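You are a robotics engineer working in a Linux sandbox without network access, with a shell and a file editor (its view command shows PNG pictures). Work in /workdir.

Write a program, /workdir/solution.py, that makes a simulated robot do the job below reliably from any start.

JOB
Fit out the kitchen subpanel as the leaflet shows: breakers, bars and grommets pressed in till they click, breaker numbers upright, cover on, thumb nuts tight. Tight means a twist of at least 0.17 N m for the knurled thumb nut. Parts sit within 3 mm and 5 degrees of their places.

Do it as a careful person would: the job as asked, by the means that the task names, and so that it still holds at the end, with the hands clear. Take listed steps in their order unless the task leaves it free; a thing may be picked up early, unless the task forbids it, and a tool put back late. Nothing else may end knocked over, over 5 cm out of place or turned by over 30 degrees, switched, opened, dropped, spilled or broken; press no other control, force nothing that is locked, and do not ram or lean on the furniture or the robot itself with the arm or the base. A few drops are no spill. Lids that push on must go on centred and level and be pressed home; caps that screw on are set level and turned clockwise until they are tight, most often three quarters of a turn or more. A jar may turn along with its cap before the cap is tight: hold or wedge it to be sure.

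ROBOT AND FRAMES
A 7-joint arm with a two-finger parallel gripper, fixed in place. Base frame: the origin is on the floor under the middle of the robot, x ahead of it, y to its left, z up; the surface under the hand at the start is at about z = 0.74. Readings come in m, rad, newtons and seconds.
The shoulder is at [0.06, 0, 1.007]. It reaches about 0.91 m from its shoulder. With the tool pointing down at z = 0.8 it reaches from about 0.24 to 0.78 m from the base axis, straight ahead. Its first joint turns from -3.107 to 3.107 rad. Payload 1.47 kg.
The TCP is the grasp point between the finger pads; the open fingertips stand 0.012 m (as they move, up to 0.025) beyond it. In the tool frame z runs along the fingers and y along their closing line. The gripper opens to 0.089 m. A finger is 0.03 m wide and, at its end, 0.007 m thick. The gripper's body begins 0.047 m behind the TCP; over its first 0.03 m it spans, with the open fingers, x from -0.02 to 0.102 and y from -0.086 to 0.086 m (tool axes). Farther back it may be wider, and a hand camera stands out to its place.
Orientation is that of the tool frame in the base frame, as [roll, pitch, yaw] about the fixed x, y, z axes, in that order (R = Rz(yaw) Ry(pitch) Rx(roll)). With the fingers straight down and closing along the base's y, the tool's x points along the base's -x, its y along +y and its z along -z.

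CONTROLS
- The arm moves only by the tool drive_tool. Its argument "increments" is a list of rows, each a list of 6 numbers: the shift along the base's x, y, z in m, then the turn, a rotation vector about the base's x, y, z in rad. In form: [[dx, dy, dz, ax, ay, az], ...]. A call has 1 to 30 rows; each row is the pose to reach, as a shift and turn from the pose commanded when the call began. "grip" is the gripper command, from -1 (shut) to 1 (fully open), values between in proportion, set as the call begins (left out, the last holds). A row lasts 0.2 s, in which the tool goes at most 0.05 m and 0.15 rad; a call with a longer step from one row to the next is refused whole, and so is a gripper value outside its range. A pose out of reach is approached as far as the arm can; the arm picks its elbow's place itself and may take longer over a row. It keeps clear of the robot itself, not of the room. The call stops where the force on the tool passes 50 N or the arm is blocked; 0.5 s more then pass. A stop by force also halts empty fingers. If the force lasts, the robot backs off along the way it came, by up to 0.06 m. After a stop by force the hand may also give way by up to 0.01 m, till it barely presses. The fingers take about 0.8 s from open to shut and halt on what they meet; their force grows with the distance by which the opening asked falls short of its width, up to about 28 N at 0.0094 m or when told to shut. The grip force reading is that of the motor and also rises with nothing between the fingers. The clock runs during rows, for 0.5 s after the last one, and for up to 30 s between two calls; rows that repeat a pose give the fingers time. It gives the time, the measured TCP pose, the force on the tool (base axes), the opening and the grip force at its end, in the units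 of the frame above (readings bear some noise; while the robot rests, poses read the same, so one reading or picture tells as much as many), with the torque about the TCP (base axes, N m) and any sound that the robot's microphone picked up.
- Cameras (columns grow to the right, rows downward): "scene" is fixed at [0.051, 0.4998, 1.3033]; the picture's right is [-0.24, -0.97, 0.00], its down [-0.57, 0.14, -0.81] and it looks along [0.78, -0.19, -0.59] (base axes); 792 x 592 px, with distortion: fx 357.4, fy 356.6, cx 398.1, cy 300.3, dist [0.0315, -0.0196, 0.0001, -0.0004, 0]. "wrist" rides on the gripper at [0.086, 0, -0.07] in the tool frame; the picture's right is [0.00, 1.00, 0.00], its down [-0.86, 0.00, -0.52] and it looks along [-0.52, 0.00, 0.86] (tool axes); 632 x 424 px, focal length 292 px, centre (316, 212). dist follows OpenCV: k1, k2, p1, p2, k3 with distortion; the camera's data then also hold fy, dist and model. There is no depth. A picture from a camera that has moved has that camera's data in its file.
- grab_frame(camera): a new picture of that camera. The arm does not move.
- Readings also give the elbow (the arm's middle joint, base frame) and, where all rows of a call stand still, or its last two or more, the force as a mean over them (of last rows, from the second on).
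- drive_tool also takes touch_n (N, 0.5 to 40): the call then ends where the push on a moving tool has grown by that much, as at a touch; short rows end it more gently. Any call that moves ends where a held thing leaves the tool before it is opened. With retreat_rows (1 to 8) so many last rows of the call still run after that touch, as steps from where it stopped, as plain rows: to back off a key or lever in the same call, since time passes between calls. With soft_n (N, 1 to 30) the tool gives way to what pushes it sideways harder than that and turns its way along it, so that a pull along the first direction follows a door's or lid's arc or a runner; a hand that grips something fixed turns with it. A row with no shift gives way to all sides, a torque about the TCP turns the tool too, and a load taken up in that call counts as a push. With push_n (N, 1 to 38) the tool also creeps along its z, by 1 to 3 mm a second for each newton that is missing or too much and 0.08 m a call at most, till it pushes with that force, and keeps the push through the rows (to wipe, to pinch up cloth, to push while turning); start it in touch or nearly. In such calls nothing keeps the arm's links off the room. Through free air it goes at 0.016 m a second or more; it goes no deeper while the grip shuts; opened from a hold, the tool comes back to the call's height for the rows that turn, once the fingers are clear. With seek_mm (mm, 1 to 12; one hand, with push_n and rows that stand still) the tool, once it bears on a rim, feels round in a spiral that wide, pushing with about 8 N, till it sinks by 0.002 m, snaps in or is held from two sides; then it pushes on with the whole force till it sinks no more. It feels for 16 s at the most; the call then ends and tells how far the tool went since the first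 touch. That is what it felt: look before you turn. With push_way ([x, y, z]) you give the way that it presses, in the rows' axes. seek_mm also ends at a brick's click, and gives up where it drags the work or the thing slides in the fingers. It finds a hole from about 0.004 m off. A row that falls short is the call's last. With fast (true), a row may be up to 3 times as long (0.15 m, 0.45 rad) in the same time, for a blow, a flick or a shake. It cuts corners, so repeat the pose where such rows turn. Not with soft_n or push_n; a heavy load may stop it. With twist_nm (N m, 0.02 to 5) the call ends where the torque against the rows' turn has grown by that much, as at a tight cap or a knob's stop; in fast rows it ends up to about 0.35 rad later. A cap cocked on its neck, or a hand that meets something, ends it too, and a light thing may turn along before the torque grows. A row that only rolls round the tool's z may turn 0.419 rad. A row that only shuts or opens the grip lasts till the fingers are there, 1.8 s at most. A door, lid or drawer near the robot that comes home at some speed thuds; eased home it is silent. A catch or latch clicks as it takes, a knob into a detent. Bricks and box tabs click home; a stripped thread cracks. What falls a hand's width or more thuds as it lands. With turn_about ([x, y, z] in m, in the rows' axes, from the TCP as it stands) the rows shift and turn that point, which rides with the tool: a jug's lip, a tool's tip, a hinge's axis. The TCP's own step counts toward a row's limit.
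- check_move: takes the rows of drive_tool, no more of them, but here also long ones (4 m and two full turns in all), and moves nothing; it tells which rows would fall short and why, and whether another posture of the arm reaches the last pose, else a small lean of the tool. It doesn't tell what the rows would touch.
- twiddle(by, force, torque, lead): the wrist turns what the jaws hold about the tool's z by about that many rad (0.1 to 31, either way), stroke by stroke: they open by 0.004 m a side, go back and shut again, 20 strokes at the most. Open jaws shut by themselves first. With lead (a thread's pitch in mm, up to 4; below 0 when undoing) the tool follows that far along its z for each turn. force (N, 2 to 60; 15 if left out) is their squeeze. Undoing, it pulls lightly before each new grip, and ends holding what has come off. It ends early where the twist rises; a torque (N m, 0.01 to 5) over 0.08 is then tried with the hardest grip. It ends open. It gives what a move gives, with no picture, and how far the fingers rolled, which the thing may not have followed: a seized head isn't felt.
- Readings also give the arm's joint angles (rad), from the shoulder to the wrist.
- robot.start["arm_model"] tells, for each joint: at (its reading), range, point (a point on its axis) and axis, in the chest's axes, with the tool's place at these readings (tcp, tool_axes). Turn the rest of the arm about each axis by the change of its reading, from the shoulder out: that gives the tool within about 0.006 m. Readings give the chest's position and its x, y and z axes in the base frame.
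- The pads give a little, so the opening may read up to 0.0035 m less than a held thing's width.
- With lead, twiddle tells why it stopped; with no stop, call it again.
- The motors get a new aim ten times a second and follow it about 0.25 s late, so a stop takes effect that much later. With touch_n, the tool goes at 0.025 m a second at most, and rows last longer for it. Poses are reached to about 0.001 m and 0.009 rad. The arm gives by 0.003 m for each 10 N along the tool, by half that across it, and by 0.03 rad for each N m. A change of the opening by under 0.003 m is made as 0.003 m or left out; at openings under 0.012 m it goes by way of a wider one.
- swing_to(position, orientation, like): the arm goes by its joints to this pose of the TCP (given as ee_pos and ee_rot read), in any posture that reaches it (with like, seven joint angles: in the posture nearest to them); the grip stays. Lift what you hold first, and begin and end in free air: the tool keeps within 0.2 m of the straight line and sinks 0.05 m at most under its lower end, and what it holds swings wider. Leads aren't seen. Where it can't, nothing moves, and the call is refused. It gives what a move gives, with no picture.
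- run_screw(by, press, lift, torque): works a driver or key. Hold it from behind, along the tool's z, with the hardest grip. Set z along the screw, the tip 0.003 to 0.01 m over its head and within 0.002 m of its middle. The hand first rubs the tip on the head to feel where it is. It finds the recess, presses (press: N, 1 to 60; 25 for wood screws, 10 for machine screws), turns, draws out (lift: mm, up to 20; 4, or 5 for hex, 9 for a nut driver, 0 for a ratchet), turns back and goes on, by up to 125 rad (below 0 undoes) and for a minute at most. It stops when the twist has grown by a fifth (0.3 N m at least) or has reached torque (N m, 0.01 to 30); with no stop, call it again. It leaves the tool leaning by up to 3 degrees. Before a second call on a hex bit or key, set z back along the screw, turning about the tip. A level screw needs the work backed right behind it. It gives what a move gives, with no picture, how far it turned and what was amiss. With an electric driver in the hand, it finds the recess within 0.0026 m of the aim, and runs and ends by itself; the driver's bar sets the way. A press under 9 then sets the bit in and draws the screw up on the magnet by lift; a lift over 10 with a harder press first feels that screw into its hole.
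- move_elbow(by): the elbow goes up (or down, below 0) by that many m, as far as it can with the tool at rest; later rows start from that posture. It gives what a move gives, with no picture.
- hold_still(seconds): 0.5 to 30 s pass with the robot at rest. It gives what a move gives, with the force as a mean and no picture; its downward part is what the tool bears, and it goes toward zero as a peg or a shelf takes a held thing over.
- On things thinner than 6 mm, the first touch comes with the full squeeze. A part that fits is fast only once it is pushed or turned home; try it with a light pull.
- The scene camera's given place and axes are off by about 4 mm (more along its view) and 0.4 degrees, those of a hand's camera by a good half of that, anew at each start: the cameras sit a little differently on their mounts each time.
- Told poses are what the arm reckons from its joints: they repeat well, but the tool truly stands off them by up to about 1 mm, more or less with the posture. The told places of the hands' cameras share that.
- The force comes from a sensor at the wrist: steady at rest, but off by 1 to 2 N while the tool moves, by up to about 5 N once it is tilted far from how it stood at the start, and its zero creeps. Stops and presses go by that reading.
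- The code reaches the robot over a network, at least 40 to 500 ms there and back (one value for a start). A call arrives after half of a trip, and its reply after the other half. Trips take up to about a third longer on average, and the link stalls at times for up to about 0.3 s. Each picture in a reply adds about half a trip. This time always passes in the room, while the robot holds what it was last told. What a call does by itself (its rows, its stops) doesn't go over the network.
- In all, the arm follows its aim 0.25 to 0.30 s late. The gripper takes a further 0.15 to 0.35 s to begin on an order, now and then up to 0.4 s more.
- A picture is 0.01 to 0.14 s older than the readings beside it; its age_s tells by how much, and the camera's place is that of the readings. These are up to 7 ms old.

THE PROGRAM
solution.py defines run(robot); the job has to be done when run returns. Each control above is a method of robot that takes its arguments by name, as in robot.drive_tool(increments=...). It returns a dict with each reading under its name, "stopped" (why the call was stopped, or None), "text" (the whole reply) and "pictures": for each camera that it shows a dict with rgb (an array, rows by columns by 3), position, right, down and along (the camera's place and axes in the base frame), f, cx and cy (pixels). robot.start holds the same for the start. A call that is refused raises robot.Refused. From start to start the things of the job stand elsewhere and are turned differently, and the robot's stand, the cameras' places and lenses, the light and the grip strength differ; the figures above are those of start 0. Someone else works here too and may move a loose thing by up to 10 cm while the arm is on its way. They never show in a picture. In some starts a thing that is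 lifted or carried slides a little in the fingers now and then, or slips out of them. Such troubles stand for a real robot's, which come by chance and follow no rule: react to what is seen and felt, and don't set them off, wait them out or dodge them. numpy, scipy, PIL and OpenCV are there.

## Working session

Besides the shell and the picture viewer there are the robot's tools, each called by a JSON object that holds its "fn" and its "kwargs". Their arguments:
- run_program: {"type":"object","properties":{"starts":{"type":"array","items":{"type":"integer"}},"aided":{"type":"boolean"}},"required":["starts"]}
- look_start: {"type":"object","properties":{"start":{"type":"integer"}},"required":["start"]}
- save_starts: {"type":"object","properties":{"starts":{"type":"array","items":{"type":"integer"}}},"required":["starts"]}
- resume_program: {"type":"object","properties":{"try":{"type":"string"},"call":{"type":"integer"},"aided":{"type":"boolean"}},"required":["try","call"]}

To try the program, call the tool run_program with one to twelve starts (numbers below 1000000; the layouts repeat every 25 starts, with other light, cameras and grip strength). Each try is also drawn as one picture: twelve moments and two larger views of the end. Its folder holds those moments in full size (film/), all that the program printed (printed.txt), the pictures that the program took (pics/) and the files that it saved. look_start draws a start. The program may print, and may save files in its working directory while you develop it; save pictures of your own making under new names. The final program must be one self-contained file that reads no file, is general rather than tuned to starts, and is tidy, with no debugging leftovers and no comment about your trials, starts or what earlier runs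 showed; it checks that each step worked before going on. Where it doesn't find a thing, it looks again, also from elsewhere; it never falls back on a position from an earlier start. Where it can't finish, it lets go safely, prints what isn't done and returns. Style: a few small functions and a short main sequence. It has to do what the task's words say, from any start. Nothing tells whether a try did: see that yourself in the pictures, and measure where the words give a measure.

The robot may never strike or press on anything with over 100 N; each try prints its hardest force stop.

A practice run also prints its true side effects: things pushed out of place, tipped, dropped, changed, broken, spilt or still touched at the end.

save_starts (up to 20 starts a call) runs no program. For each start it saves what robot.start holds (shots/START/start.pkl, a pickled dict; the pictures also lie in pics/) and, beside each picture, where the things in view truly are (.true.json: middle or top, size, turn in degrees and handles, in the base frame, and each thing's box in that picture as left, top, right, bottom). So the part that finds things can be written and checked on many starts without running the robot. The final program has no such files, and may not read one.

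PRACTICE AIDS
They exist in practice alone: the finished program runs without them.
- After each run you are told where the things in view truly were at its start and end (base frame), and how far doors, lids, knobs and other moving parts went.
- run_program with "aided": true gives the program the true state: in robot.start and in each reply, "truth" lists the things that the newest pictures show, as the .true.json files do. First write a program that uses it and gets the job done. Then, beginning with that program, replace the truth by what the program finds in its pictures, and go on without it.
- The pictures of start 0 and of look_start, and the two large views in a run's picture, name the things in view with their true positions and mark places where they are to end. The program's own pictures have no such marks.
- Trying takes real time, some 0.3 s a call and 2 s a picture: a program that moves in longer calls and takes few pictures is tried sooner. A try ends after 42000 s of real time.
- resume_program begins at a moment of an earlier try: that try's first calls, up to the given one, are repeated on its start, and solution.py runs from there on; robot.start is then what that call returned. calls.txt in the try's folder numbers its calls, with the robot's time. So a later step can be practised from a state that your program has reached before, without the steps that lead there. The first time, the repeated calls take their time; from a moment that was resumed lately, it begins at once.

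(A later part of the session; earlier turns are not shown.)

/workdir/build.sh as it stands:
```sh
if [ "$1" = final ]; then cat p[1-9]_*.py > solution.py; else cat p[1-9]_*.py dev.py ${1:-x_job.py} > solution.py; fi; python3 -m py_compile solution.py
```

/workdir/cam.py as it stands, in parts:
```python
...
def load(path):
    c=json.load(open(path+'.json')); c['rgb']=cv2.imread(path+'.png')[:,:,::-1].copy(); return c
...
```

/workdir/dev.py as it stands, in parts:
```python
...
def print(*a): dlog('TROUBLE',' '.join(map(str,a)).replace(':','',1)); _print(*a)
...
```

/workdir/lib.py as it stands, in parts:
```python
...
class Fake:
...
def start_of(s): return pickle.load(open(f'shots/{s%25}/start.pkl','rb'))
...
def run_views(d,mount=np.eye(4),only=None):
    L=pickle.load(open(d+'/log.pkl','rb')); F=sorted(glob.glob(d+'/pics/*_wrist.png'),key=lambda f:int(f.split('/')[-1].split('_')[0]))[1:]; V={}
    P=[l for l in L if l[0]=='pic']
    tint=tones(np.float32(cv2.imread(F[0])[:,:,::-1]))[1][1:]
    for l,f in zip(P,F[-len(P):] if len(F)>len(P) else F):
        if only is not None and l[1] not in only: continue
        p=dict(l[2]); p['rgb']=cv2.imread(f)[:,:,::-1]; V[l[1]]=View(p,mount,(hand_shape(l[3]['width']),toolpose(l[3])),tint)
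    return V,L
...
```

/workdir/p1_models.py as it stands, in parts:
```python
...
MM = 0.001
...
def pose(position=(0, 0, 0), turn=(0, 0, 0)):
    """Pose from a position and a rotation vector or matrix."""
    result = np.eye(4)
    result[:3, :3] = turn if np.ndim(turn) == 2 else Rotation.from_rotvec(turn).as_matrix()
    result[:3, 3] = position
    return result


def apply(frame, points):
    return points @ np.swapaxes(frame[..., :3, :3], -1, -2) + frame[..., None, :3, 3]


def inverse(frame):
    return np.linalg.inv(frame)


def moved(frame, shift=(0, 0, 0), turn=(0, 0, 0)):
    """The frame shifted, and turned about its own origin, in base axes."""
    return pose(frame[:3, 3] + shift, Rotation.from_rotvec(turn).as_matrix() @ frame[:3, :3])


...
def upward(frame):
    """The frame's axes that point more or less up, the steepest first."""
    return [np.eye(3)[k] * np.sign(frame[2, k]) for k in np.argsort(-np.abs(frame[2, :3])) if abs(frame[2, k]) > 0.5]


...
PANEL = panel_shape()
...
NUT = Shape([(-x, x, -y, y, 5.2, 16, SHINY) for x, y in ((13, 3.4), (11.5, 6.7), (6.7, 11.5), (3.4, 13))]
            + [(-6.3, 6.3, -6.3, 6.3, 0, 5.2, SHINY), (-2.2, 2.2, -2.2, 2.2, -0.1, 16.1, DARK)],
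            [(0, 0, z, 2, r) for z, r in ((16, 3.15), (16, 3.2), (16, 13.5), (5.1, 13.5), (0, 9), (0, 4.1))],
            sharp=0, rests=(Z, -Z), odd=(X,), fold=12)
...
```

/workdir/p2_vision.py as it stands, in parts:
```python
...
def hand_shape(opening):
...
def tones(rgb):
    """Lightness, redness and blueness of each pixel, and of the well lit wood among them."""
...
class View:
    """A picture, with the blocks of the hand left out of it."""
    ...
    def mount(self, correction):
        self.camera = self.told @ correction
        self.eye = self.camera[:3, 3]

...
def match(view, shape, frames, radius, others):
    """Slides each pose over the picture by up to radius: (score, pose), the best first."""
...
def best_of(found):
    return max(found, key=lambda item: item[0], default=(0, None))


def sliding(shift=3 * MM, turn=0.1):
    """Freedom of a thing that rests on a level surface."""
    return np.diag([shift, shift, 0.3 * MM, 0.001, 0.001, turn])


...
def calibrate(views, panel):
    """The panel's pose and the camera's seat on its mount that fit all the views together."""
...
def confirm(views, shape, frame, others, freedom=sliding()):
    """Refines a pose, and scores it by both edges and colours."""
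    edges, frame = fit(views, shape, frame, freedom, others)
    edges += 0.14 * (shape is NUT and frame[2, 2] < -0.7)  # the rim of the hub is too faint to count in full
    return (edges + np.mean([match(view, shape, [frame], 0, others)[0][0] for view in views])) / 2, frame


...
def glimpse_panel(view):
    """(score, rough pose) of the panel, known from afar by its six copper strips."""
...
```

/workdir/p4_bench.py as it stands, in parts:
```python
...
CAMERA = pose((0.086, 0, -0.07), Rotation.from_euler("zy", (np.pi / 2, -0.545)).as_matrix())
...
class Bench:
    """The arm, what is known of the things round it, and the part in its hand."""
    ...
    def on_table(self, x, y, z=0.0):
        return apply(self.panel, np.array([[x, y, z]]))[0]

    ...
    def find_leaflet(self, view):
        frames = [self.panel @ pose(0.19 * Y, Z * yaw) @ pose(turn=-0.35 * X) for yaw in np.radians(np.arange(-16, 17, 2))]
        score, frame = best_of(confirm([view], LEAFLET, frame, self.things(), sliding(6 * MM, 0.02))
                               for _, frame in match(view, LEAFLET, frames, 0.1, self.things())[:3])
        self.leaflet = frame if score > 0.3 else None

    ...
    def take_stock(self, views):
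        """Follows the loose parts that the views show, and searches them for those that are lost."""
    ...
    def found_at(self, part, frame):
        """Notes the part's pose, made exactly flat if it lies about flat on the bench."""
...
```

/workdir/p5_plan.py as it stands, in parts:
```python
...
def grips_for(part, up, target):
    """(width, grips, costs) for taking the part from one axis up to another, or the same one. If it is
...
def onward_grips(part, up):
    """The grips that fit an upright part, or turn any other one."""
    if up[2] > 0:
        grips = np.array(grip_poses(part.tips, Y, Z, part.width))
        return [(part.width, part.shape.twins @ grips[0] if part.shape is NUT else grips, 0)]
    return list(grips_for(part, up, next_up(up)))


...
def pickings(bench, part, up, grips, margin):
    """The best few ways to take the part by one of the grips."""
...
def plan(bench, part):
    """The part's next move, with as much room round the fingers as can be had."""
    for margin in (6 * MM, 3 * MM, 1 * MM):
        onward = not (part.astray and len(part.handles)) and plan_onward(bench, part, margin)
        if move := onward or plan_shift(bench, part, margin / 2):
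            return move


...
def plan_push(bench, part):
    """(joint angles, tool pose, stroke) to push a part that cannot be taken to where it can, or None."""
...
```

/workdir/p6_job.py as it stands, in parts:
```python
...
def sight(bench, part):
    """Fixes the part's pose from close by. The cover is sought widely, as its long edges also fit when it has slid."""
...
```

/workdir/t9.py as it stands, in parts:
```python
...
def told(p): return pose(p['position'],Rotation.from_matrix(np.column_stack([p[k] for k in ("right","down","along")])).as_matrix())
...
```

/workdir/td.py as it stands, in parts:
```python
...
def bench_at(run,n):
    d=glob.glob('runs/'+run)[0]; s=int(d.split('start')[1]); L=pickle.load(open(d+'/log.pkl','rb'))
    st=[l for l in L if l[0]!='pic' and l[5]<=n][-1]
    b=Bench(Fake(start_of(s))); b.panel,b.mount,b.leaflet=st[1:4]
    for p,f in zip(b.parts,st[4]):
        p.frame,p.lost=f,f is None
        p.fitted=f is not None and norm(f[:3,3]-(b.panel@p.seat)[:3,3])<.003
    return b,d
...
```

```bash
cd /workdir && export OMP_NUM_THREADS=1 OPENBLAS_NUM_THREADS=1 && cat > tx.py <<'EOF'
from td import *
import lib
b,d=bench_at('017_start75',30); p=b.parts[9]; V,L=run_views(d,b.mount,[22,39,42])
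fr=lambda f:((inverse(b.panel)@f)[:3,3]*1e3).round(1).tolist()+Rotation.from_matrix((inverse(b.panel)@f)[:3,:3]).as_euler('zxy',degrees=True).round(1).tolist()
f0=p.frame.copy()
for i,f,a in ((39,b.panel@pose((.1864,-.0467,.0483),Rotation.from_euler('zxy',[-1.6,5.3,19.9],degrees=True).as_matrix()),None),(42,b.panel@pose((.208,-.0616,.0125)),None),(22,f0,None),(22,moved(f0,(0,.08,0)),None),(22,moved(f0,(0.05,.05,0)),None),(22,moved(f0,(0.0,-.04,0)),None)):
    b.found_at(p,f); a=p.astray; b.snap=lambda:V[i]; t=time.time()
    try: sight(b,p); print(i,a,p.astray,fr(p.frame),round(time.time()-t,1))
    except Trouble as e: print(i,e)
# nuts
n=b.parts[10]
for e in ([0,0,0],[0,5,3],[37,90,0],[50,85,4],[10,180,0],[20,140,0],[20,50,0]):
    R=Rotation.from_euler('zxy',e,degrees=True).as_matrix(); f=pose((0,0,0),R); f[:3,3]=b.on_table(-.3,0); f[2,3]+=b.panel[2,3]-apply(f,NUT.corners)[...,2].min()+.001
    b.found_at(n,f); print(e,n.astray,upward(n.frame),fr(n.frame))
EOF
python3 tx.py
```

```text
39 True False [242.3, -62.7, 11.3, -1.8, -0.3, 2.1] 0.2
42 False False [242.2, -63.0, 11.5, -1.8, -0.3, 2.1] 0.2
22 False False [287.8, -55.1, 12.5, 0.0, -0.0, 0.0] 0.2
22 False False [287.8, -55.1, 12.5, 0.0, -0.0, 0.0] 0.2
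22 False False [287.8, -55.1, 12.5, 0.0, -0.0, 0.0] 0.2
22 False False [287.8, -55.1, 12.5, 0.0, -0.0, 0.0] 0.2
[0, 0, 0] False [array([0., 0., 1.])] [-300.0, 0.0, 0.4, 90.0, -0.3, 0.1]
[0, 5, 3] False [array([0., 0., 1.])] [-299.3, 0.4, 0.4, -149.1, -0.3, 0.1]
[37, 90, 0] False [array([1., 0., 0.])] [-300.0, 0.1, 13.3, 179.7, 0.0, 90.1]
[50, 85, 4] False [array([1., 0., 0.])] [-300.0, 0.1, 13.3, 179.7, -0.3, 90.1]
[10, 180, 0] False [array([-0., -0., -1.])] [-300.0, 0.1, 16.4, -180.0, 0.3, -179.9]
[20, 140, 0] True [array([-0., -0., -1.]), array([1., 0., 0.])] [-300.0, 0.1, 22.2, 179.8, 0.3, 140.1]
[20, 50, 0] True [array([1., 0., 0.]), array([0., 0., 1.])] [-300.0, 0.0, 8.2, 179.7, -0.2, 50.1]
```

```bash
cd /workdir && sh build.sh final && cp solution.py old/final_a.py && python3 -m pyflakes solution.py 2>&1 | head; wc -l solution.py
```

```text
python3.13: No module named pyflakes
1492 solution.py
```

{"fn": "run_program", "kwargs": {"starts": [100,101,102,103,104,105,106,107,108,109,110,111], "aided": false}}

```text
start 100: the program ran to its end; ended at 1388 s after 514 calls; force stops 0; side effects: none; picture: runs/018_start100/film.png
truly, at the start (base frame, m): steel panel cover middle [0.485, -0.133, 0.764], turned -90.0 degrees; grey double breaker middle [0.689, 0.384, 0.771], turned -6.0 degrees; red breaker middle [0.406, 0.348, 0.752], turned -85.0 degrees; blue breaker middle [0.417, 0.452, 0.752], turned -162.0 degrees; red breaker middle [0.587, 0.517, 0.752], turned -135.0 degrees; yellow breaker middle [0.527, 0.354, 0.752], turned -38.0 degrees; white neutral bar middle [0.684, -0.007, 0.747], turned 167.0 degrees; green ground bar middle [0.76, -0.155, 0.747], turned 50.0 degrees; cable grommet middle [0.668, -0.155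, 0.748], turned 61.0 degrees; cable grommet middle [0.612, -0.017, 0.748], turned -110.0 degrees; knurled thumb nut middle [0.776, 0.419, 0.748], turned 120.0 degrees; knurled thumb nut middle [0.529, 0.438, 0.748], turned 94.0 degrees; chrome bell cover middle [0.45, -0.35, 0.758], turned -90.0 degrees; chrome bell cover middle [0.54, -0.35, 0.758], turned -90.0 degrees; brass bonnet nut middle [0.45, -0.425, 0.747], turned -90.0 degrees; brass bonnet nut middle [0.53, -0.425, 0.747], turned -90.0 degrees
truly, at the end (base frame, m): steel panel cover middle [0.541, 0.156, 0.814], turned -90.0 degrees; grey double breaker middle [0.565, 0.211, 0.793], turned -90.0 degrees; red breaker middle [0.565, 0.113, 0.793], turned -90.0 degrees; blue breaker middle [0.565, 0.141, 0.793], turned -90.0 degrees; red breaker middle [0.565, 0.169, 0.793], turned -90.0 degrees; yellow breaker middle [0.565, 0.085, 0.793], turned -90.0 degrees; cable grommet middle [0.452, 0.21, 0.788], turned 90.0 degrees; cable grommet middle [0.452, 0.1, 0.788], turned 90.0 degrees; knurled thumb nut middle [0.495, 0.257, 0.813], turned -28.0 degrees; knurled thumb nut middle [0.495, 0.053, 0.813], turned 46.0 degrees; subpanel leaflet middle [0.85, 0.157, 0.873], turned -94.0 degrees
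blue breaker: it slipped out of the fingers
left nut: it slipped out of the fingers

start 101: the program ran to its end; ended at 1222 s after 463 calls; force stops 0; side effects: none; picture: runs/018_start101/film.png
truly, at the start (base frame, m): steel panel cover middle [0.557, 0.078, 0.763], turned -49.0 degrees; grey double breaker middle [0.122, 0.629, 0.771], turned -154.0 degrees; red breaker middle [0.411, 0.476, 0.771], turned -126.0 degrees; blue breaker middle [0.351, 0.688, 0.752], turned -74.0 degrees; red breaker middle [0.216, 0.477, 0.752], turned -146.0 degrees; yellow breaker middle [0.098, 0.42, 0.752], turned 121.0 degrees; white neutral bar middle [0.28, 0.214, 0.747], turned -51.0 degrees; green ground bar middle [0.516, 0.295, 0.747], turned -130.0 degrees; cable grommet middle [0.477, 0.39, 0.748], turned -127.0 degrees; cable grommet middle [0.735, 0.23, 0.748], turned -68.0 degrees; knurled thumb nut middle [0.316, 0.597, 0.748], turned -53.0 degrees; knurled thumb nut middle [0.057, 0.526, 0.748], turned 34.0 degrees; chrome bell cover middle [0.636, -0.071, 0.758], turned -45.0 degrees
truly, at the end (base frame, m): steel panel cover middle [0.341, 0.35, 0.814], turned -45.0 degrees; grey double breaker middle [0.321, 0.407, 0.793], turned -45.0 degrees; red breaker middle [0.39, 0.338, 0.793], turned -45.0 degrees; blue breaker middle [0.37, 0.358, 0.793], turned -45.0 degrees; red breaker middle [0.351, 0.378, 0.793], turned -45.0 degrees; yellow breaker middle [0.41, 0.318, 0.793], turned -45.0 degrees; cable grommet middle [0.319, 0.249, 0.788], turned -45.0 degrees; cable grommet middle [0.241, 0.326, 0.788], turned -45.0 degrees; knurled thumb nut middle [0.383, 0.246, 0.813], turned 179.0 degrees; knurled thumb nut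 middle [0.239, 0.39, 0.813], turned -26.0 degrees; subpanel leaflet middle [0.606, 0.504, 0.873], turned -39.0 degrees

start 102: the program ran to its end; ended at 1124 s after 424 calls; force stops 0; side effects: none; picture: runs/018_start102/film.png
truly, at the start (base frame, m): steel panel cover middle [0.427, 0.047, 0.764], turned -84.0 degrees; grey double breaker middle [0.577, 0.573, 0.771], turned -168.0 degrees; red breaker middle [0.353, 0.665, 0.752], turned 0.0 degrees; blue breaker middle [0.423, 0.567, 0.752], turned -126.0 degrees; red breaker middle [0.623, 0.32, 0.771], turned -176.0 degrees; yellow breaker middle [0.351, 0.448, 0.752], turned 148.0 degrees; white neutral bar middle [0.569, 0.118, 0.755], turned -90.0 degrees; green ground bar middle [0.724, -0.056, 0.747], turned 62.0 degrees; cable grommet middle [0.637, 0.189, 0.748], turned -109.0 degrees; cable grommet middle [0.732, 0.092, 0.748], turned -7.0 degrees; knurled thumb nut middle [0.55, 0.491, 0.748], turned -39.0 degrees; knurled thumb nut middle [0.51, 0.562, 0.748], turned -34.0 degrees
truly, at the end (base frame, m): steel panel cover middle [0.49, 0.305, 0.814], turned -90.0 degrees; grey double breaker middle [0.515, 0.361, 0.793], turned -90.0 degrees; red breaker middle [0.515, 0.263, 0.793], turned -90.0 degrees; blue breaker middle [0.515, 0.291, 0.793], turned -90.0 degrees; red breaker middle [0.515, 0.319, 0.793], turned -90.0 degrees; yellow breaker middle [0.515, 0.235, 0.793], turned -90.0 degrees; cable grommet middle [0.402, 0.25, 0.788], turned -90.0 degrees; cable grommet middle [0.402, 0.36, 0.788], turned 90.0 degrees; knurled thumb nut middle [0.445, 0.203, 0.813], turned -90.0 degrees; knurled thumb nut middle [0.445, 0.407, 0.813], turned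 15.0 degrees; subpanel leaflet middle [0.786, 0.365, 0.873], turned -86.0 degrees

start 103: the program ran to its end; ended at 1383 s after 492 calls; force stops 0; side effects: none; picture: runs/018_start103/film.png
truly, at the start (base frame, m): steel panel cover middle [0.437, 0.178, 0.764], turned -45.0 degrees; grey double breaker middle [0.202, 0.67, 0.771], turned -65.0 degrees; red breaker middle [0.131, 0.568, 0.752], turned -135.0 degrees; blue breaker middle [0.065, 0.716, 0.752], turned 59.0 degrees; red breaker middle [0.211, 0.295, 0.771], turned 61.0 degrees; yellow breaker middle [-0.019, 0.534, 0.752], turned -52.0 degrees; white neutral bar middle [0.669, 0.434, 0.747], turned -45.0 degrees; green ground bar middle [0.536, 0.274, 0.747], turned 152.0 degrees; cable grommet middle [0.625, 0.345, 0.748], turned 48.0 degrees; cable grommet middle [0.644, 0.245, 0.748], turned -124.0 degrees; knurled thumb nut middle [0.457, 0.337, 0.748], turned -170.0 degrees; knurled thumb nut middle [0.074, 0.508, 0.748], turned -117.0 degrees; subpanel leaflet middle [0.476, 0.648, 0.873], turned -48.0 degrees; chrome bell cover middle [0.629, 0.064, 0.758], turned -45.0 degrees; chrome bell cover middle [0.566, 0.0, 0.758], turned -45.0 degrees
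truly, at the end (base frame, m): steel panel cover middle [0.272, 0.421, 0.814], turned -45.0 degrees; grey double breaker middle [0.25, 0.478, 0.793], turned -45.0 degrees; red breaker middle [0.28, 0.448, 0.793], turned -45.0 degrees; blue breaker middle [0.3, 0.429, 0.793], turned -45.0 degrees; red breaker middle [0.32, 0.409, 0.793], turned -45.0 degrees; yellow breaker middle [0.339, 0.389, 0.793], turned -45.0 degrees; cable grommet middle [0.171, 0.397, 0.788], turned 135.0 degrees; cable grommet middle [0.248, 0.319, 0.788], turned -45.0 degrees; knurled thumb nut middle [0.168, 0.461, 0.813], turned -79.0 degrees; knurled thumb nut middle [0.312, 0.317, 0.813], turned 171.0 degrees; subpanel leaflet middle [0.476, 0.648, 0.873], turned -48.0 degrees
right red breaker: it slipped out of the fingers
yellow breaker: it slipped out of the fingers
yellow breaker: it slipped out of the fingers
cover: it slipped out of the fingers

start 104: the program ran to its end; ended at 1228 s after 467 calls; force stops 0; side effects: none; picture: runs/018_start104/film.png
truly, at the start (base frame, m): steel panel cover middle [0.535, -0.183, 0.764], turned -90.0 degrees; grey double breaker middle [0.603, 0.342, 0.771], turned 172.0 degrees; red breaker middle [0.464, 0.291, 0.752], turned 86.0 degrees; blue breaker middle [0.759, 0.42, 0.752], turned -6.0 degrees; red breaker middle [0.496, 0.43, 0.752], turned -177.0 degrees; yellow breaker middle [0.519, 0.358, 0.771], turned -93.0 degrees; white neutral bar middle [0.734, -0.343, 0.747], turned -66.0 degrees; green ground bar middle [0.739, -0.221, 0.747], turned 142.0 degrees; cable grommet middle [0.695, -0.118, 0.748], turned 100.0 degrees; cable grommet middle [0.661, -0.206, 0.748], turned 44.0 degrees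; knurled thumb nut middle [0.737, 0.027, 0.748], turned 56.0 degrees; knurled thumb nut middle [0.678, 0.336, 0.748], turned -124.0 degrees
truly, at the end (base frame, m): steel panel cover middle [0.59, 0.105, 0.814], turned -90.0 degrees; grey double breaker middle [0.615, 0.161, 0.793], turned -90.0 degrees; red breaker middle [0.615, 0.063, 0.793], turned -90.0 degrees; blue breaker middle [0.615, 0.091, 0.793], turned -90.0 degrees; red breaker middle [0.615, 0.119, 0.793], turned -90.0 degrees; yellow breaker middle [0.615, 0.035, 0.793], turned -90.0 degrees; cable grommet middle [0.502, 0.05, 0.788], turned -90.0 degrees; cable grommet middle [0.502, 0.16, 0.788], turned -90.0 degrees; knurled thumb nut middle [0.545, 0.003, 0.813], turned -112.0 degrees; knurled thumb nut middle [0.545, 0.207, 0.813], turned -57.0 degrees; subpanel leaflet middle [0.877, 0.122, 0.873], turned -89.0 degrees
green bar: it did not click

start 105: the program ran to its end; ended at 1339 s after 487 calls; force stops 0; side effects: none; picture: runs/018_start105/film.png
truly, at the start (base frame, m): steel panel cover middle [0.508, 0.108, 0.764], turned -45.0 degrees; grey double breaker middle [0.185, 0.591, 0.771], turned 38.0 degrees; red breaker middle [0.257, 0.512, 0.752], turned -49.0 degrees; blue breaker middle [0.255, 0.756, 0.752], turned 31.0 degrees; red breaker middle [0.159, 0.45, 0.752], turned -59.0 degrees; yellow breaker middle [0.07, 0.496, 0.752], turned 122.0 degrees; white neutral bar middle [0.599, 0.277, 0.747], turned -63.0 degrees; green ground bar middle [0.274, 0.21, 0.747], turned -1.0 degrees; cable grommet middle [0.54, 0.347, 0.748], turned -32.0 degrees; cable grommet middle [0.741, 0.258, 0.748], turned 154.0 degrees; knurled thumb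 nut middle [0.24, 0.631, 0.748], turned -12.0 degrees; knurled thumb nut middle [0.243, 0.276, 0.748], turned 53.0 degrees; subpanel leaflet middle [0.522, 0.565, 0.873], turned -46.0 degrees
truly, at the end (base frame, m): steel panel cover middle [0.342, 0.35, 0.814], turned -45.0 degrees; grey double breaker middle [0.321, 0.407, 0.793], turned -45.0 degrees; red breaker middle [0.351, 0.378, 0.793], turned -45.0 degrees; blue breaker middle [0.37, 0.358, 0.793], turned -45.0 degrees; red breaker middle [0.39, 0.337, 0.793], turned -45.0 degrees; yellow breaker middle [0.41, 0.318, 0.793], turned -45.0 degrees; cable grommet middle [0.319, 0.249, 0.788], turned 135.0 degrees; cable grommet middle [0.241, 0.326, 0.788], turned -45.0 degrees; knurled thumb nut middle [0.239, 0.39, 0.813], turned -3.0 degrees; knurled thumb nut middle [0.383, 0.246, 0.813], turned 75.0 degrees; subpanel leaflet middle [0.522, 0.565, 0.873], turned -46.0 degrees
white bar: it slipped out of the fingers
green bar: it slipped out of the fingers

start 106: the program ran to its end; ended at 1035 s after 482 calls; force stops 0; side effects: none; picture: runs/018_start106/film.png
truly, at the start (base frame, m): steel panel cover middle [0.437, 0.178, 0.764], turned -45.0 degrees; grey double breaker middle [0.053, 0.501, 0.771], turned -125.0 degrees; red breaker middle [0.195, 0.682, 0.752], turned 69.0 degrees; blue breaker middle [0.077, 0.736, 0.752], turned 0.0 degrees; red breaker middle [-0.005, 0.636, 0.752], turned -19.0 degrees; yellow breaker middle [0.13, 0.578, 0.752], turned -36.0 degrees; white neutral bar middle [0.265, 0.604, 0.747], turned -44.0 degrees; green ground bar middle [0.586, 0.307, 0.755], turned -53.0 degrees; cable grommet middle [0.512, 0.311,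 0.748], turned 142.0 degrees; cable grommet middle [0.639, 0.189, 0.748], turned -114.0 degrees; knurled thumb nut middle [0.421, 0.455, 0.748], turned 47.0 degrees; knurled thumb nut middle [0.317, 0.76, 0.748], turned -168.0 degrees
truly, at the end (base frame, m): steel panel cover middle [0.272, 0.42, 0.814], turned -45.0 degrees; grey double breaker middle [0.25, 0.478, 0.793], turned -45.0 degrees; red breaker middle [0.32, 0.409, 0.793], turned -45.0 degrees; blue breaker middle [0.3, 0.429, 0.793], turned -45.0 degrees; red breaker middle [0.28, 0.448, 0.793], turned -45.0 degrees; yellow breaker middle [0.339, 0.389, 0.793], turned -45.0 degrees; cable grommet middle [0.171, 0.397, 0.788], turned -45.0 degrees; cable grommet middle [0.248, 0.319, 0.788], turned -45.0 degrees; knurled thumb nut middle [0.421, 0.455, 0.748], turned 47.0 degrees; knurled thumb nut middle [0.317, 0.76, 0.748], turned -168.0 degrees; subpanel leaflet middle [0.504, 0.581, 0.873], turned -44.0 degrees
right red breaker: it slipped out of the fingers
green bar: it slipped out of the fingers
left nut: there is no way to take it
left nut: there is no way to take it
left nut: there is no way to take it
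left nut: there is no way to take it
left nut: there is no way to take it
left nut: there is no way to take it
left nut: there is no way to take it
left nut: there is no way to take it
Stopping: the left nut could not be fitted. Not done: left nut, right nut.

start 107: the program ran to its end; ended at 1657 s after 697 calls; force stops 0; side effects: none; picture: runs/018_start107/film.png
truly, at the start (base frame, m): steel panel cover middle [0.437, 0.249, 0.764], turned -45.0 degrees; grey double breaker middle [0.054, 0.785, 0.771], turned -152.0 degrees; red breaker middle [0.047, 0.524, 0.752], turned 154.0 degrees; blue breaker middle [-0.004, 0.619, 0.752], turned -93.0 degrees; red breaker middle [0.192, 0.809, 0.752], turned 38.0 degrees; yellow breaker middle [0.104, 0.434, 0.752], turned 60.0 degrees; white neutral bar middle [0.455, 0.414, 0.747], turned -48.0 degrees; green ground bar middle [0.596, 0.408, 0.747], turned -46.0 degrees; cable grommet middle [0.178, 0.394, 0.748], turned 126.0 degrees; cable grommet middle [0.64, 0.289, 0.748], turned 97.0 degrees; knurled thumb nut middle [0.084, 0.663, 0.748], turned 91.0 degrees; knurled thumb nut middle [0.198, 0.657, 0.748], turned -84.0 degrees; chrome bell cover middle [0.566, 0.071, 0.758], turned -45.0 degrees; chrome bell cover middle [0.629, 0.134, 0.758], turned -45.0 degrees
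truly, at the end (base frame, m): steel panel cover middle [0.273, 0.491, 0.814], turned -45.0 degrees; grey double breaker middle [0.25, 0.549, 0.793], turned -45.0 degrees; red breaker middle [0.32, 0.479, 0.793], turned -45.0 degrees; blue breaker middle [0.3, 0.499, 0.793], turned -45.0 degrees; red breaker middle [0.28, 0.519, 0.793], turned -45.0 degrees; yellow breaker middle [0.339, 0.46, 0.793], turned -45.0 degrees; cable grommet middle [0.248, 0.39, 0.788], turned 135.0 degrees; cable grommet middle [0.171, 0.468, 0.788], turned -45.0 degrees; knurled thumb nut middle [0.168, 0.532, 0.813], turned 104.0 degrees; knurled thumb nut middle [0.312, 0.388, 0.813], turned -17.0 degrees; subpanel leaflet middle [0.48, 0.678, 0.873], turned -42.0 degrees
left red breaker: it slipped out of the fingers
white bar: it slipped out of the fingers
green bar: it slipped out of the fingers
green bar: it slipped out of the fingers
left grommet: the grip missed
left grommet: it slipped out of the fingers
right grommet: it slipped out of the fingers

start 108: the program ran to its end; ended at 1372 s after 566 calls; force stops 0; side effects: none; picture: runs/018_start108/film.png
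truly, at the start (base frame, m): steel panel cover middle [0.385, -0.133, 0.764], turned -90.0 degrees; grey double breaker middle [0.34, 0.432, 0.771], turned 28.0 degrees; red breaker middle [0.552, 0.341, 0.752], turned 23.0 degrees; blue breaker middle [0.59, 0.455, 0.752], turned 139.0 degrees; red breaker middle [0.47, 0.506, 0.752], turned -34.0 degrees; yellow breaker middle [0.309, 0.301, 0.752], turned 148.0 degrees; white neutral bar middle [0.734, -0.15, 0.747], turned -89.0 degrees; green ground bar middle [0.521, -0.113, 0.747], turned 69.0 degrees; cable grommet middle [0.286, 0.026, 0.748], turned -16.0 degrees; cable grommet middle [0.594, -0.165, 0.748], turned 18.0 degrees; knurled thumb nut middle [0.575, 0.061, 0.748], turned -27.0 degrees; knurled thumb nut middle [0.463, 0.311, 0.748], turned -65.0 degrees; chrome bell cover middle [0.35, -0.35, 0.758], turned -90.0 degrees; chrome bell cover middle [0.44, -0.35, 0.758], turned -90.0 degrees; brass bonnet nut middle [0.35, -0.425, 0.747], turned -90.0 degrees; brass bonnet nut middle [0.43, -0.425, 0.747], turned -90.0 degrees
truly, at the end (base frame, m): steel panel cover middle [0.441, 0.156, 0.814], turned -90.0 degrees; grey double breaker middle [0.465, 0.211, 0.793], turned -90.0 degrees; red breaker middle [0.465, 0.113, 0.793], turned -90.0 degrees; blue breaker middle [0.465, 0.141, 0.793], turned -90.0 degrees; red breaker middle [0.465, 0.169, 0.793], turned -90.0 degrees; yellow breaker middle [0.465, 0.085, 0.793], turned -90.0 degrees; cable grommet middle [0.352, 0.1, 0.788], turned 90.0 degrees; cable grommet middle [0.352, 0.21, 0.788], turned 90.0 degrees; knurled thumb nut middle [0.395, 0.257, 0.813], turned -162.0 degrees; knurled thumb nut middle [0.395, 0.053, 0.813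], turned -134.0 degrees; subpanel leaflet middle [0.736, 0.132, 0.873], turned -92.0 degrees
blue breaker: it slipped out of the fingers
blue breaker: the grip missed
white bar: it slipped out of the fingers
green bar: it slipped out of the fingers
left grommet: the grip missed
cover: it slipped out of the fingers
cover: it does not go into its place

start 109: the program ran to its end; ended at 1334 s after 487 calls; force stops 0; side effects: none; picture: runs/018_start109/film.png
truly, at the start (base frame, m): steel panel cover middle [0.528, 0.076, 0.764], turned -40.0 degrees; grey double breaker middle [0.307, 0.725, 0.771], turned -125.0 degrees; red breaker middle [0.15, 0.346, 0.752], turned 166.0 degrees; blue breaker middle [0.243, 0.494, 0.752], turned 140.0 degrees; red breaker middle [0.059, 0.403, 0.752], turned 78.0 degrees; yellow breaker middle [0.155, 0.541, 0.752], turned -142.0 degrees; white neutral bar middle [0.674, 0.283, 0.747], turned 128.0 degrees; green ground bar middle [0.744, 0.213, 0.747], turned 5.0 degrees; cable grommet middle [0.289, 0.208, 0.748], turned 172.0 degrees; cable grommet middle [0.494, 0.373, 0.748], turned 55.0 degrees; knurled thumb nut middle [0.194, 0.602, 0.748], turned 3.0 degrees; knurled thumb nut middle [0.092, 0.483, 0.748], turned -134.0 degrees; subpanel leaflet middle [0.529, 0.544, 0.873], turned -42.0 degrees
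truly, at the end (base frame, m): steel panel cover middle [0.343, 0.351, 0.814], turned -45.0 degrees; grey double breaker middle [0.321, 0.407, 0.793], turned -45.0 degrees; red breaker middle [0.39, 0.338, 0.793], turned -45.0 degrees; blue breaker middle [0.37, 0.358, 0.793], turned -45.0 degrees; red breaker middle [0.351, 0.378, 0.793], turned -45.0 degrees; yellow breaker middle [0.41, 0.318, 0.793], turned -45.0 degrees; cable grommet middle [0.319, 0.249, 0.788], turned -45.0 degrees; cable grommet middle [0.241, 0.326, 0.788], turned -45.0 degrees; knurled thumb nut middle [0.383, 0.246, 0.813], turned -124.0 degrees; knurled thumb nut middle [0.239, 0.39, 0.813], turned -162.0 degrees; subpanel leaflet middle [0.529, 0.544, 0.873], turned -42.0 degrees
right nut: the grip missed

start 110: the program ran to its end; ended at 1221 s after 480 calls; force stops 0; side effects: none; picture: runs/018_start110/film.png
truly, at the start (base frame, m): steel panel cover middle [0.489, -0.102, 0.764], turned 95.0 degrees; grey double breaker middle [0.659, 0.452, 0.771], turned -74.0 degrees; red breaker middle [0.396, 0.319, 0.752], turned -136.0 degrees; blue breaker middle [0.449, 0.554, 0.752], turned -44.0 degrees; red breaker middle [0.529, 0.407, 0.752], turned -134.0 degrees; yellow breaker middle [0.375, 0.437, 0.752], turned 68.0 degrees; white neutral bar middle [0.688, 0.156, 0.747], turned -92.0 degrees; green ground bar middle [0.732, -0.049, 0.747], turned 36.0 degrees; cable grommet middle [0.684, 0.075, 0.748], turned 39.0 degrees; cable grommet middle [0.671, -0.133, 0.748], turned -61.0 degrees; knurled thumb nut middle [0.588, 0.523, 0.748], turned 93.0 degrees; knurled thumb nut middle [0.421, 0.177, 0.748], turned -26.0 degrees; chrome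 bell cover middle [0.45, -0.3, 0.758], turned -90.0 degrees; chrome bell cover middle [0.54, -0.3, 0.758], turned -90.0 degrees
truly, at the end (base frame, m): steel panel cover middle [0.54, 0.205, 0.814], turned -90.0 degrees; grey double breaker middle [0.565, 0.261, 0.793], turned -90.0 degrees; red breaker middle [0.565, 0.163, 0.793], turned -90.0 degrees; blue breaker middle [0.565, 0.191, 0.793], turned -90.0 degrees; red breaker middle [0.565, 0.219, 0.793], turned -90.0 degrees; yellow breaker middle [0.565, 0.135, 0.793], turned -90.0 degrees; cable grommet middle [0.452, 0.26, 0.788], turned 90.0 degrees; cable grommet middle [0.452, 0.15, 0.788], turned 90.0 degrees; knurled thumb nut middle [0.495, 0.307, 0.813], turned 72.0 degrees; knurled thumb nut middle [0.495, 0.103, 0.813], turned -10.0 degrees; subpanel leaflet middle [0.838, 0.232, 0.873], turned -84.0 degrees

start 111: the program ran to its end; ended at 1161 s after 450 calls; force stops 0; side effects: none; picture: runs/018_start111/film.png
truly, at the start (base frame, m): steel panel cover middle [0.437, 0.249, 0.764], turned -45.0 degrees; grey double breaker middle [0.155, 0.41, 0.771], turned -138.0 degrees; red breaker middle [0.02, 0.604, 0.752], turned 20.0 degrees; blue breaker middle [0.051, 0.774, 0.752], turned 64.0 degrees; red breaker middle [0.225, 0.688, 0.752], turned -54.0 degrees; yellow breaker middle [0.098, 0.679, 0.752], turned 93.0 degrees; white neutral bar middle [0.55, 0.368, 0.747], turned 44.0 degrees; green ground bar middle [0.485, 0.431, 0.747], turned -127.0 degrees; cable grommet middle [0.69, 0.414, 0.748], turned -48.0 degrees; cable grommet middle [0.407, 0.558, 0.748], turned -30.0 degrees; knurled thumb nut middle [0.311, 0.649, 0.748], turned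 120.0 degrees; knurled thumb nut middle [0.214, 0.8, 0.748], turned 135.0 degrees
truly, at the end (base frame, m): steel panel cover middle [0.274, 0.491, 0.814], turned -45.0 degrees; grey double breaker middle [0.25, 0.549, 0.793], turned -45.0 degrees; red breaker middle [0.32, 0.479, 0.793], turned -45.0 degrees; blue breaker middle [0.3, 0.499, 0.793], turned -45.0 degrees; red breaker middle [0.28, 0.519, 0.793], turned -45.0 degrees; yellow breaker middle [0.339, 0.46, 0.793], turned -45.0 degrees; cable grommet middle [0.171, 0.468, 0.788], turned -45.0 degrees; cable grommet middle [0.249, 0.39, 0.788], turned -45.0 degrees; knurled thumb nut middle [0.168, 0.532, 0.813], turned -28.0 degrees; knurled thumb nut middle [0.313, 0.387, 0.813], turned 73.0 degrees; subpanel leaflet middle [0.487, 0.689, 0.873], turned -50.0 degrees
```

View /workdir/runs/018_start106/film.png

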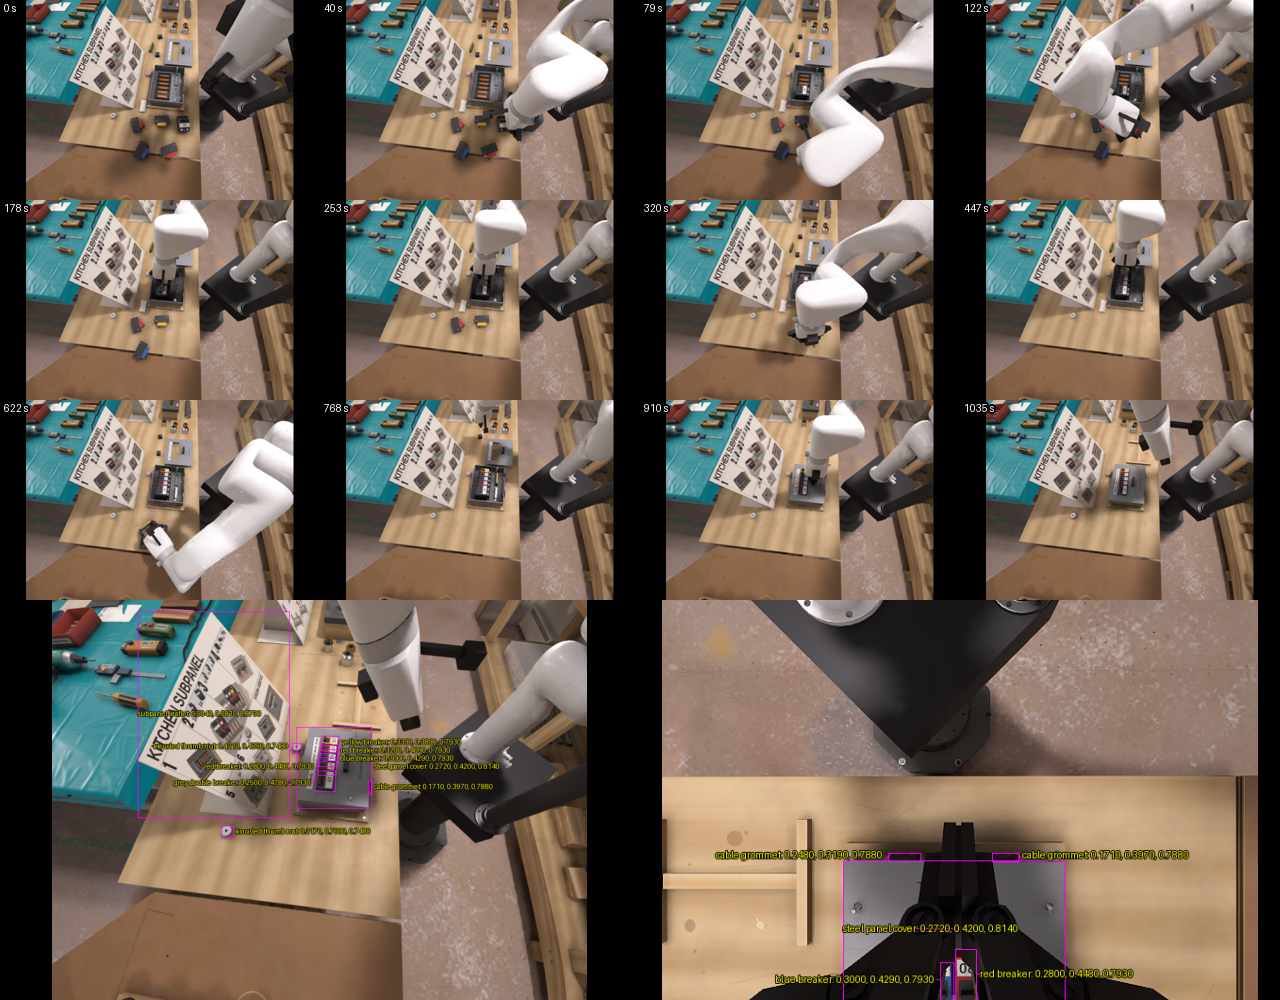

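```bash
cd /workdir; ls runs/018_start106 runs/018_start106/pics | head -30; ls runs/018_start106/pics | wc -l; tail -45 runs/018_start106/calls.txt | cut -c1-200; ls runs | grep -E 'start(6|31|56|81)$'
```

```text
runs/018_start106:
calls.txt
film
film.png
pics
printed.txt
solution.py

runs/018_start106/pics:
000_scene.json
000_scene.png
000_wrist.json
000_wrist.png
004_wrist.json
004_wrist.png
006_wrist.json
006_wrist.png
009_wrist.json
009_wrist.png
011_wrist.json
011_wrist.png
014_wrist.json
014_wrist.png
017_wrist.json
017_wrist.png
020_wrist.json
020_wrist.png
024_wrist.json
024_wrist.png
028_wrist.json
162
438 875.2 s drive_tool
439 877.8 s drive_tool
440 879.5 s drive_tool
441 881.1 s drive_tool
442 882.4 s drive_tool
443 885.6 s swing_to
444 885.8 s grab_frame
445 887.8 s swing_to
446 889.7 s drive_tool
447 889.9 s grab_frame
448 894.6 s drive_tool
449 896.0 s drive_tool
450 897.5 s drive_tool
451 900.1 s swing_to
452 901.9 s drive_tool
453 902.1 s grab_frame
454 910.2 s drive_tool
455 912.5 s drive_tool
456 913.9 s drive_tool
457 915.4 s drive_tool
458 917.0 s drive_tool
459 919.3 s swing_to
460 919.5 s grab_frame
461 930.3 s drive_tool
462 932.6 s swing_to
463 932.8 s grab_frame
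464 943.3 s drive_tool
465 945.4 s swing_to
466 945.7 s grab_frame
467 956.6 s drive_tool
468 958.3 s swing_to
469 958.5 s grab_frame
470 969.0 s drive_tool
471 973.1 s swing_to
472 973.4 s grab_frame
473 984.2 s drive_tool
474 987.6 s swing_to
475 987.8 s grab_frame
476 999.2 s drive_tool
477 1006.0 s swing_to
478 1006.2 s grab_frame
479 1017.1 s drive_tool
480 1024.1 s swing_to
481 1024.3 s grab_frame
482 1035.2 s drive_tool
008_start6
012_start6
016_start56
```

```bash
cd /workdir && export OMP_NUM_THREADS=1 OPENBLAS_NUM_THREADS=1 && cat runs/018_start106/pics/004_wrist.json; echo; cat > fv.py <<'EOF'
# views and bench state from a run without dev log
from lib import *
def fviews(d,mount=np.eye(4),only=None,opening=0,tint=None):
    V={}
    for f in sorted(glob.glob(d+'/pics/*_wrist.png')):
        n=int(f.split('/')[-1].split('_')[0])
        if n==0 or (only is not None and n not in only): continue
        p=json.load(open(f[:-3]+'json')); p['rgb']=cv2.imread(f)[:,:,::-1]
        v=View(p,mount,None,tint); V[n]=View(p,mount,(hand_shape(opening),v.told@inverse(CAMERA)),tint)
    return V
def fbench(run,k=7):
    d=glob.glob('runs/'+run)[0]; s=int(d.split('start')[1]); ids=sorted(int(f.split('/')[-1].split('_')[0]) for f in glob.glob(d+'/pics/*_wrist.png'))[1:k+1]
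    b=Bench(Fake(start_of(s))); v=fviews(d,only=ids[:1])[ids[0]]; b.tint=tones(v.rgb)[1][1:]; vs=list(fviews(d,only=ids,tint=b.tint).values())
    b.panel=glimpse_panel(v)[1]; frames=[moved(b.panel,turn=Z*yaw) for yaw in np.radians(np.arange(-9,10,3))]
    b.panel=best_of(confirm([v],PANEL,f,(),sliding(5*MM,.03)) for _,f in match(v,PANEL,frames,.06,())[:3])[1]
    b.find_leaflet(vs[0]); b.panel,b.mount=calibrate(vs,b.panel)
    for v in vs: v.mount(b.mount)
    b.take_stock(vs); return b,d
def fit_upto(b,n):
    for p in b.parts[:n]: p.frame,p.lost,p.fitted=b.panel@p.seat,False,True
loc=lambda b,f:None if f is None else (((inverse(b.panel)@f)[:3,3]*1e3).round(1).tolist(),Rotation.from_matrix((inverse(b.panel)@f)[:3,:3]).as_euler('zxy',degrees=True).round().tolist())
EOF
cat > t20.py <<'EOF'
from fv import *
b,d=fbench('018_start106'); print('leaflet',loc(b,b.leaflet))
for p in b.parts: print(p.name,loc(b,p.frame))
fit_upto(b,10)
for p in b.parts[10:]:
    t=time.time(); m=plan(b,p); print(p.name,m and (m.final,m.cost),time.time()-t)
    t=time.time(); s=plan_push(b,p); print(' push',s and s[2],time.time()-t)
    for mg in (6,3,1,.5): print(mg,len(pickings(b,p,Z,onward_grips(p,Z),mg*MM)),len(pickings(b,p,Z,grips_for(p,Z,Z),mg*MM)))
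EOF
python3 t20.py
```

```text
{"position": [0.2909, 0.4318, 1.1102], "right": [0.7085, -0.7057, -0.0046], "down": [-0.7057, -0.7085, -0.0016], "along": [-0.0022, 0.0044, -1.0], "f": 292.2, "cx": 316.0, "cy": 212.0, "age_s": 0.11}
leaflet ([53.7, 188.2, 0.9], [2.0, -20.0, -1.0])
grey breaker ([-211.3, -97.7, 0.1], [-80.0, -0.0, 0.0])
left red breaker ([-320.6, -29.3, 11.9], [0.0, 26.0, -90.0])
blue breaker ([-351.0, 114.5, 11.8], [0.0, 70.0, -90.0])
right red breaker ([-252.0, 159.6, 11.7], [180.0, 67.0, 90.0])
yellow breaker ([-181.4, 15.2, 11.8], [0.0, 8.0, -90.0])
white bar ([-135.7, 139.3, 7.0], [85.0, 90.0, 85.0])
green bar ([302.0, 141.0, -0.4], [172.0, -0.0, 0.0])
left grommet ([248.4, 78.3, 7.9], [-90.0, -82.0, -90.0])
right grommet ([436.7, 100.0, 7.9], [-90.0, 21.0, -90.0])
cover ([287.7, -55.3, 11.9], [0.0, -0.0, 0.0])
left nut ([-208.0, 271.6, 0.0], [147.0, -0.0, 0.0])
right nut ([80.8, 129.1, -0.1], [135.0, -0.0, 0.0])
left nut None 1.128990888595581
 push None 8.923014402389526
6 0 0
3 0 0
1 0 0
0.5 0 0
right nut (False, np.float64(2.6202515034163945)) 0.5095422267913818
 push [ 2.89824620e-02 -7.74700897e-03  2.73899775e-05] 1.5083608627319336
6 0 3
3 0 4
1 1 4
0.5 1 4
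```

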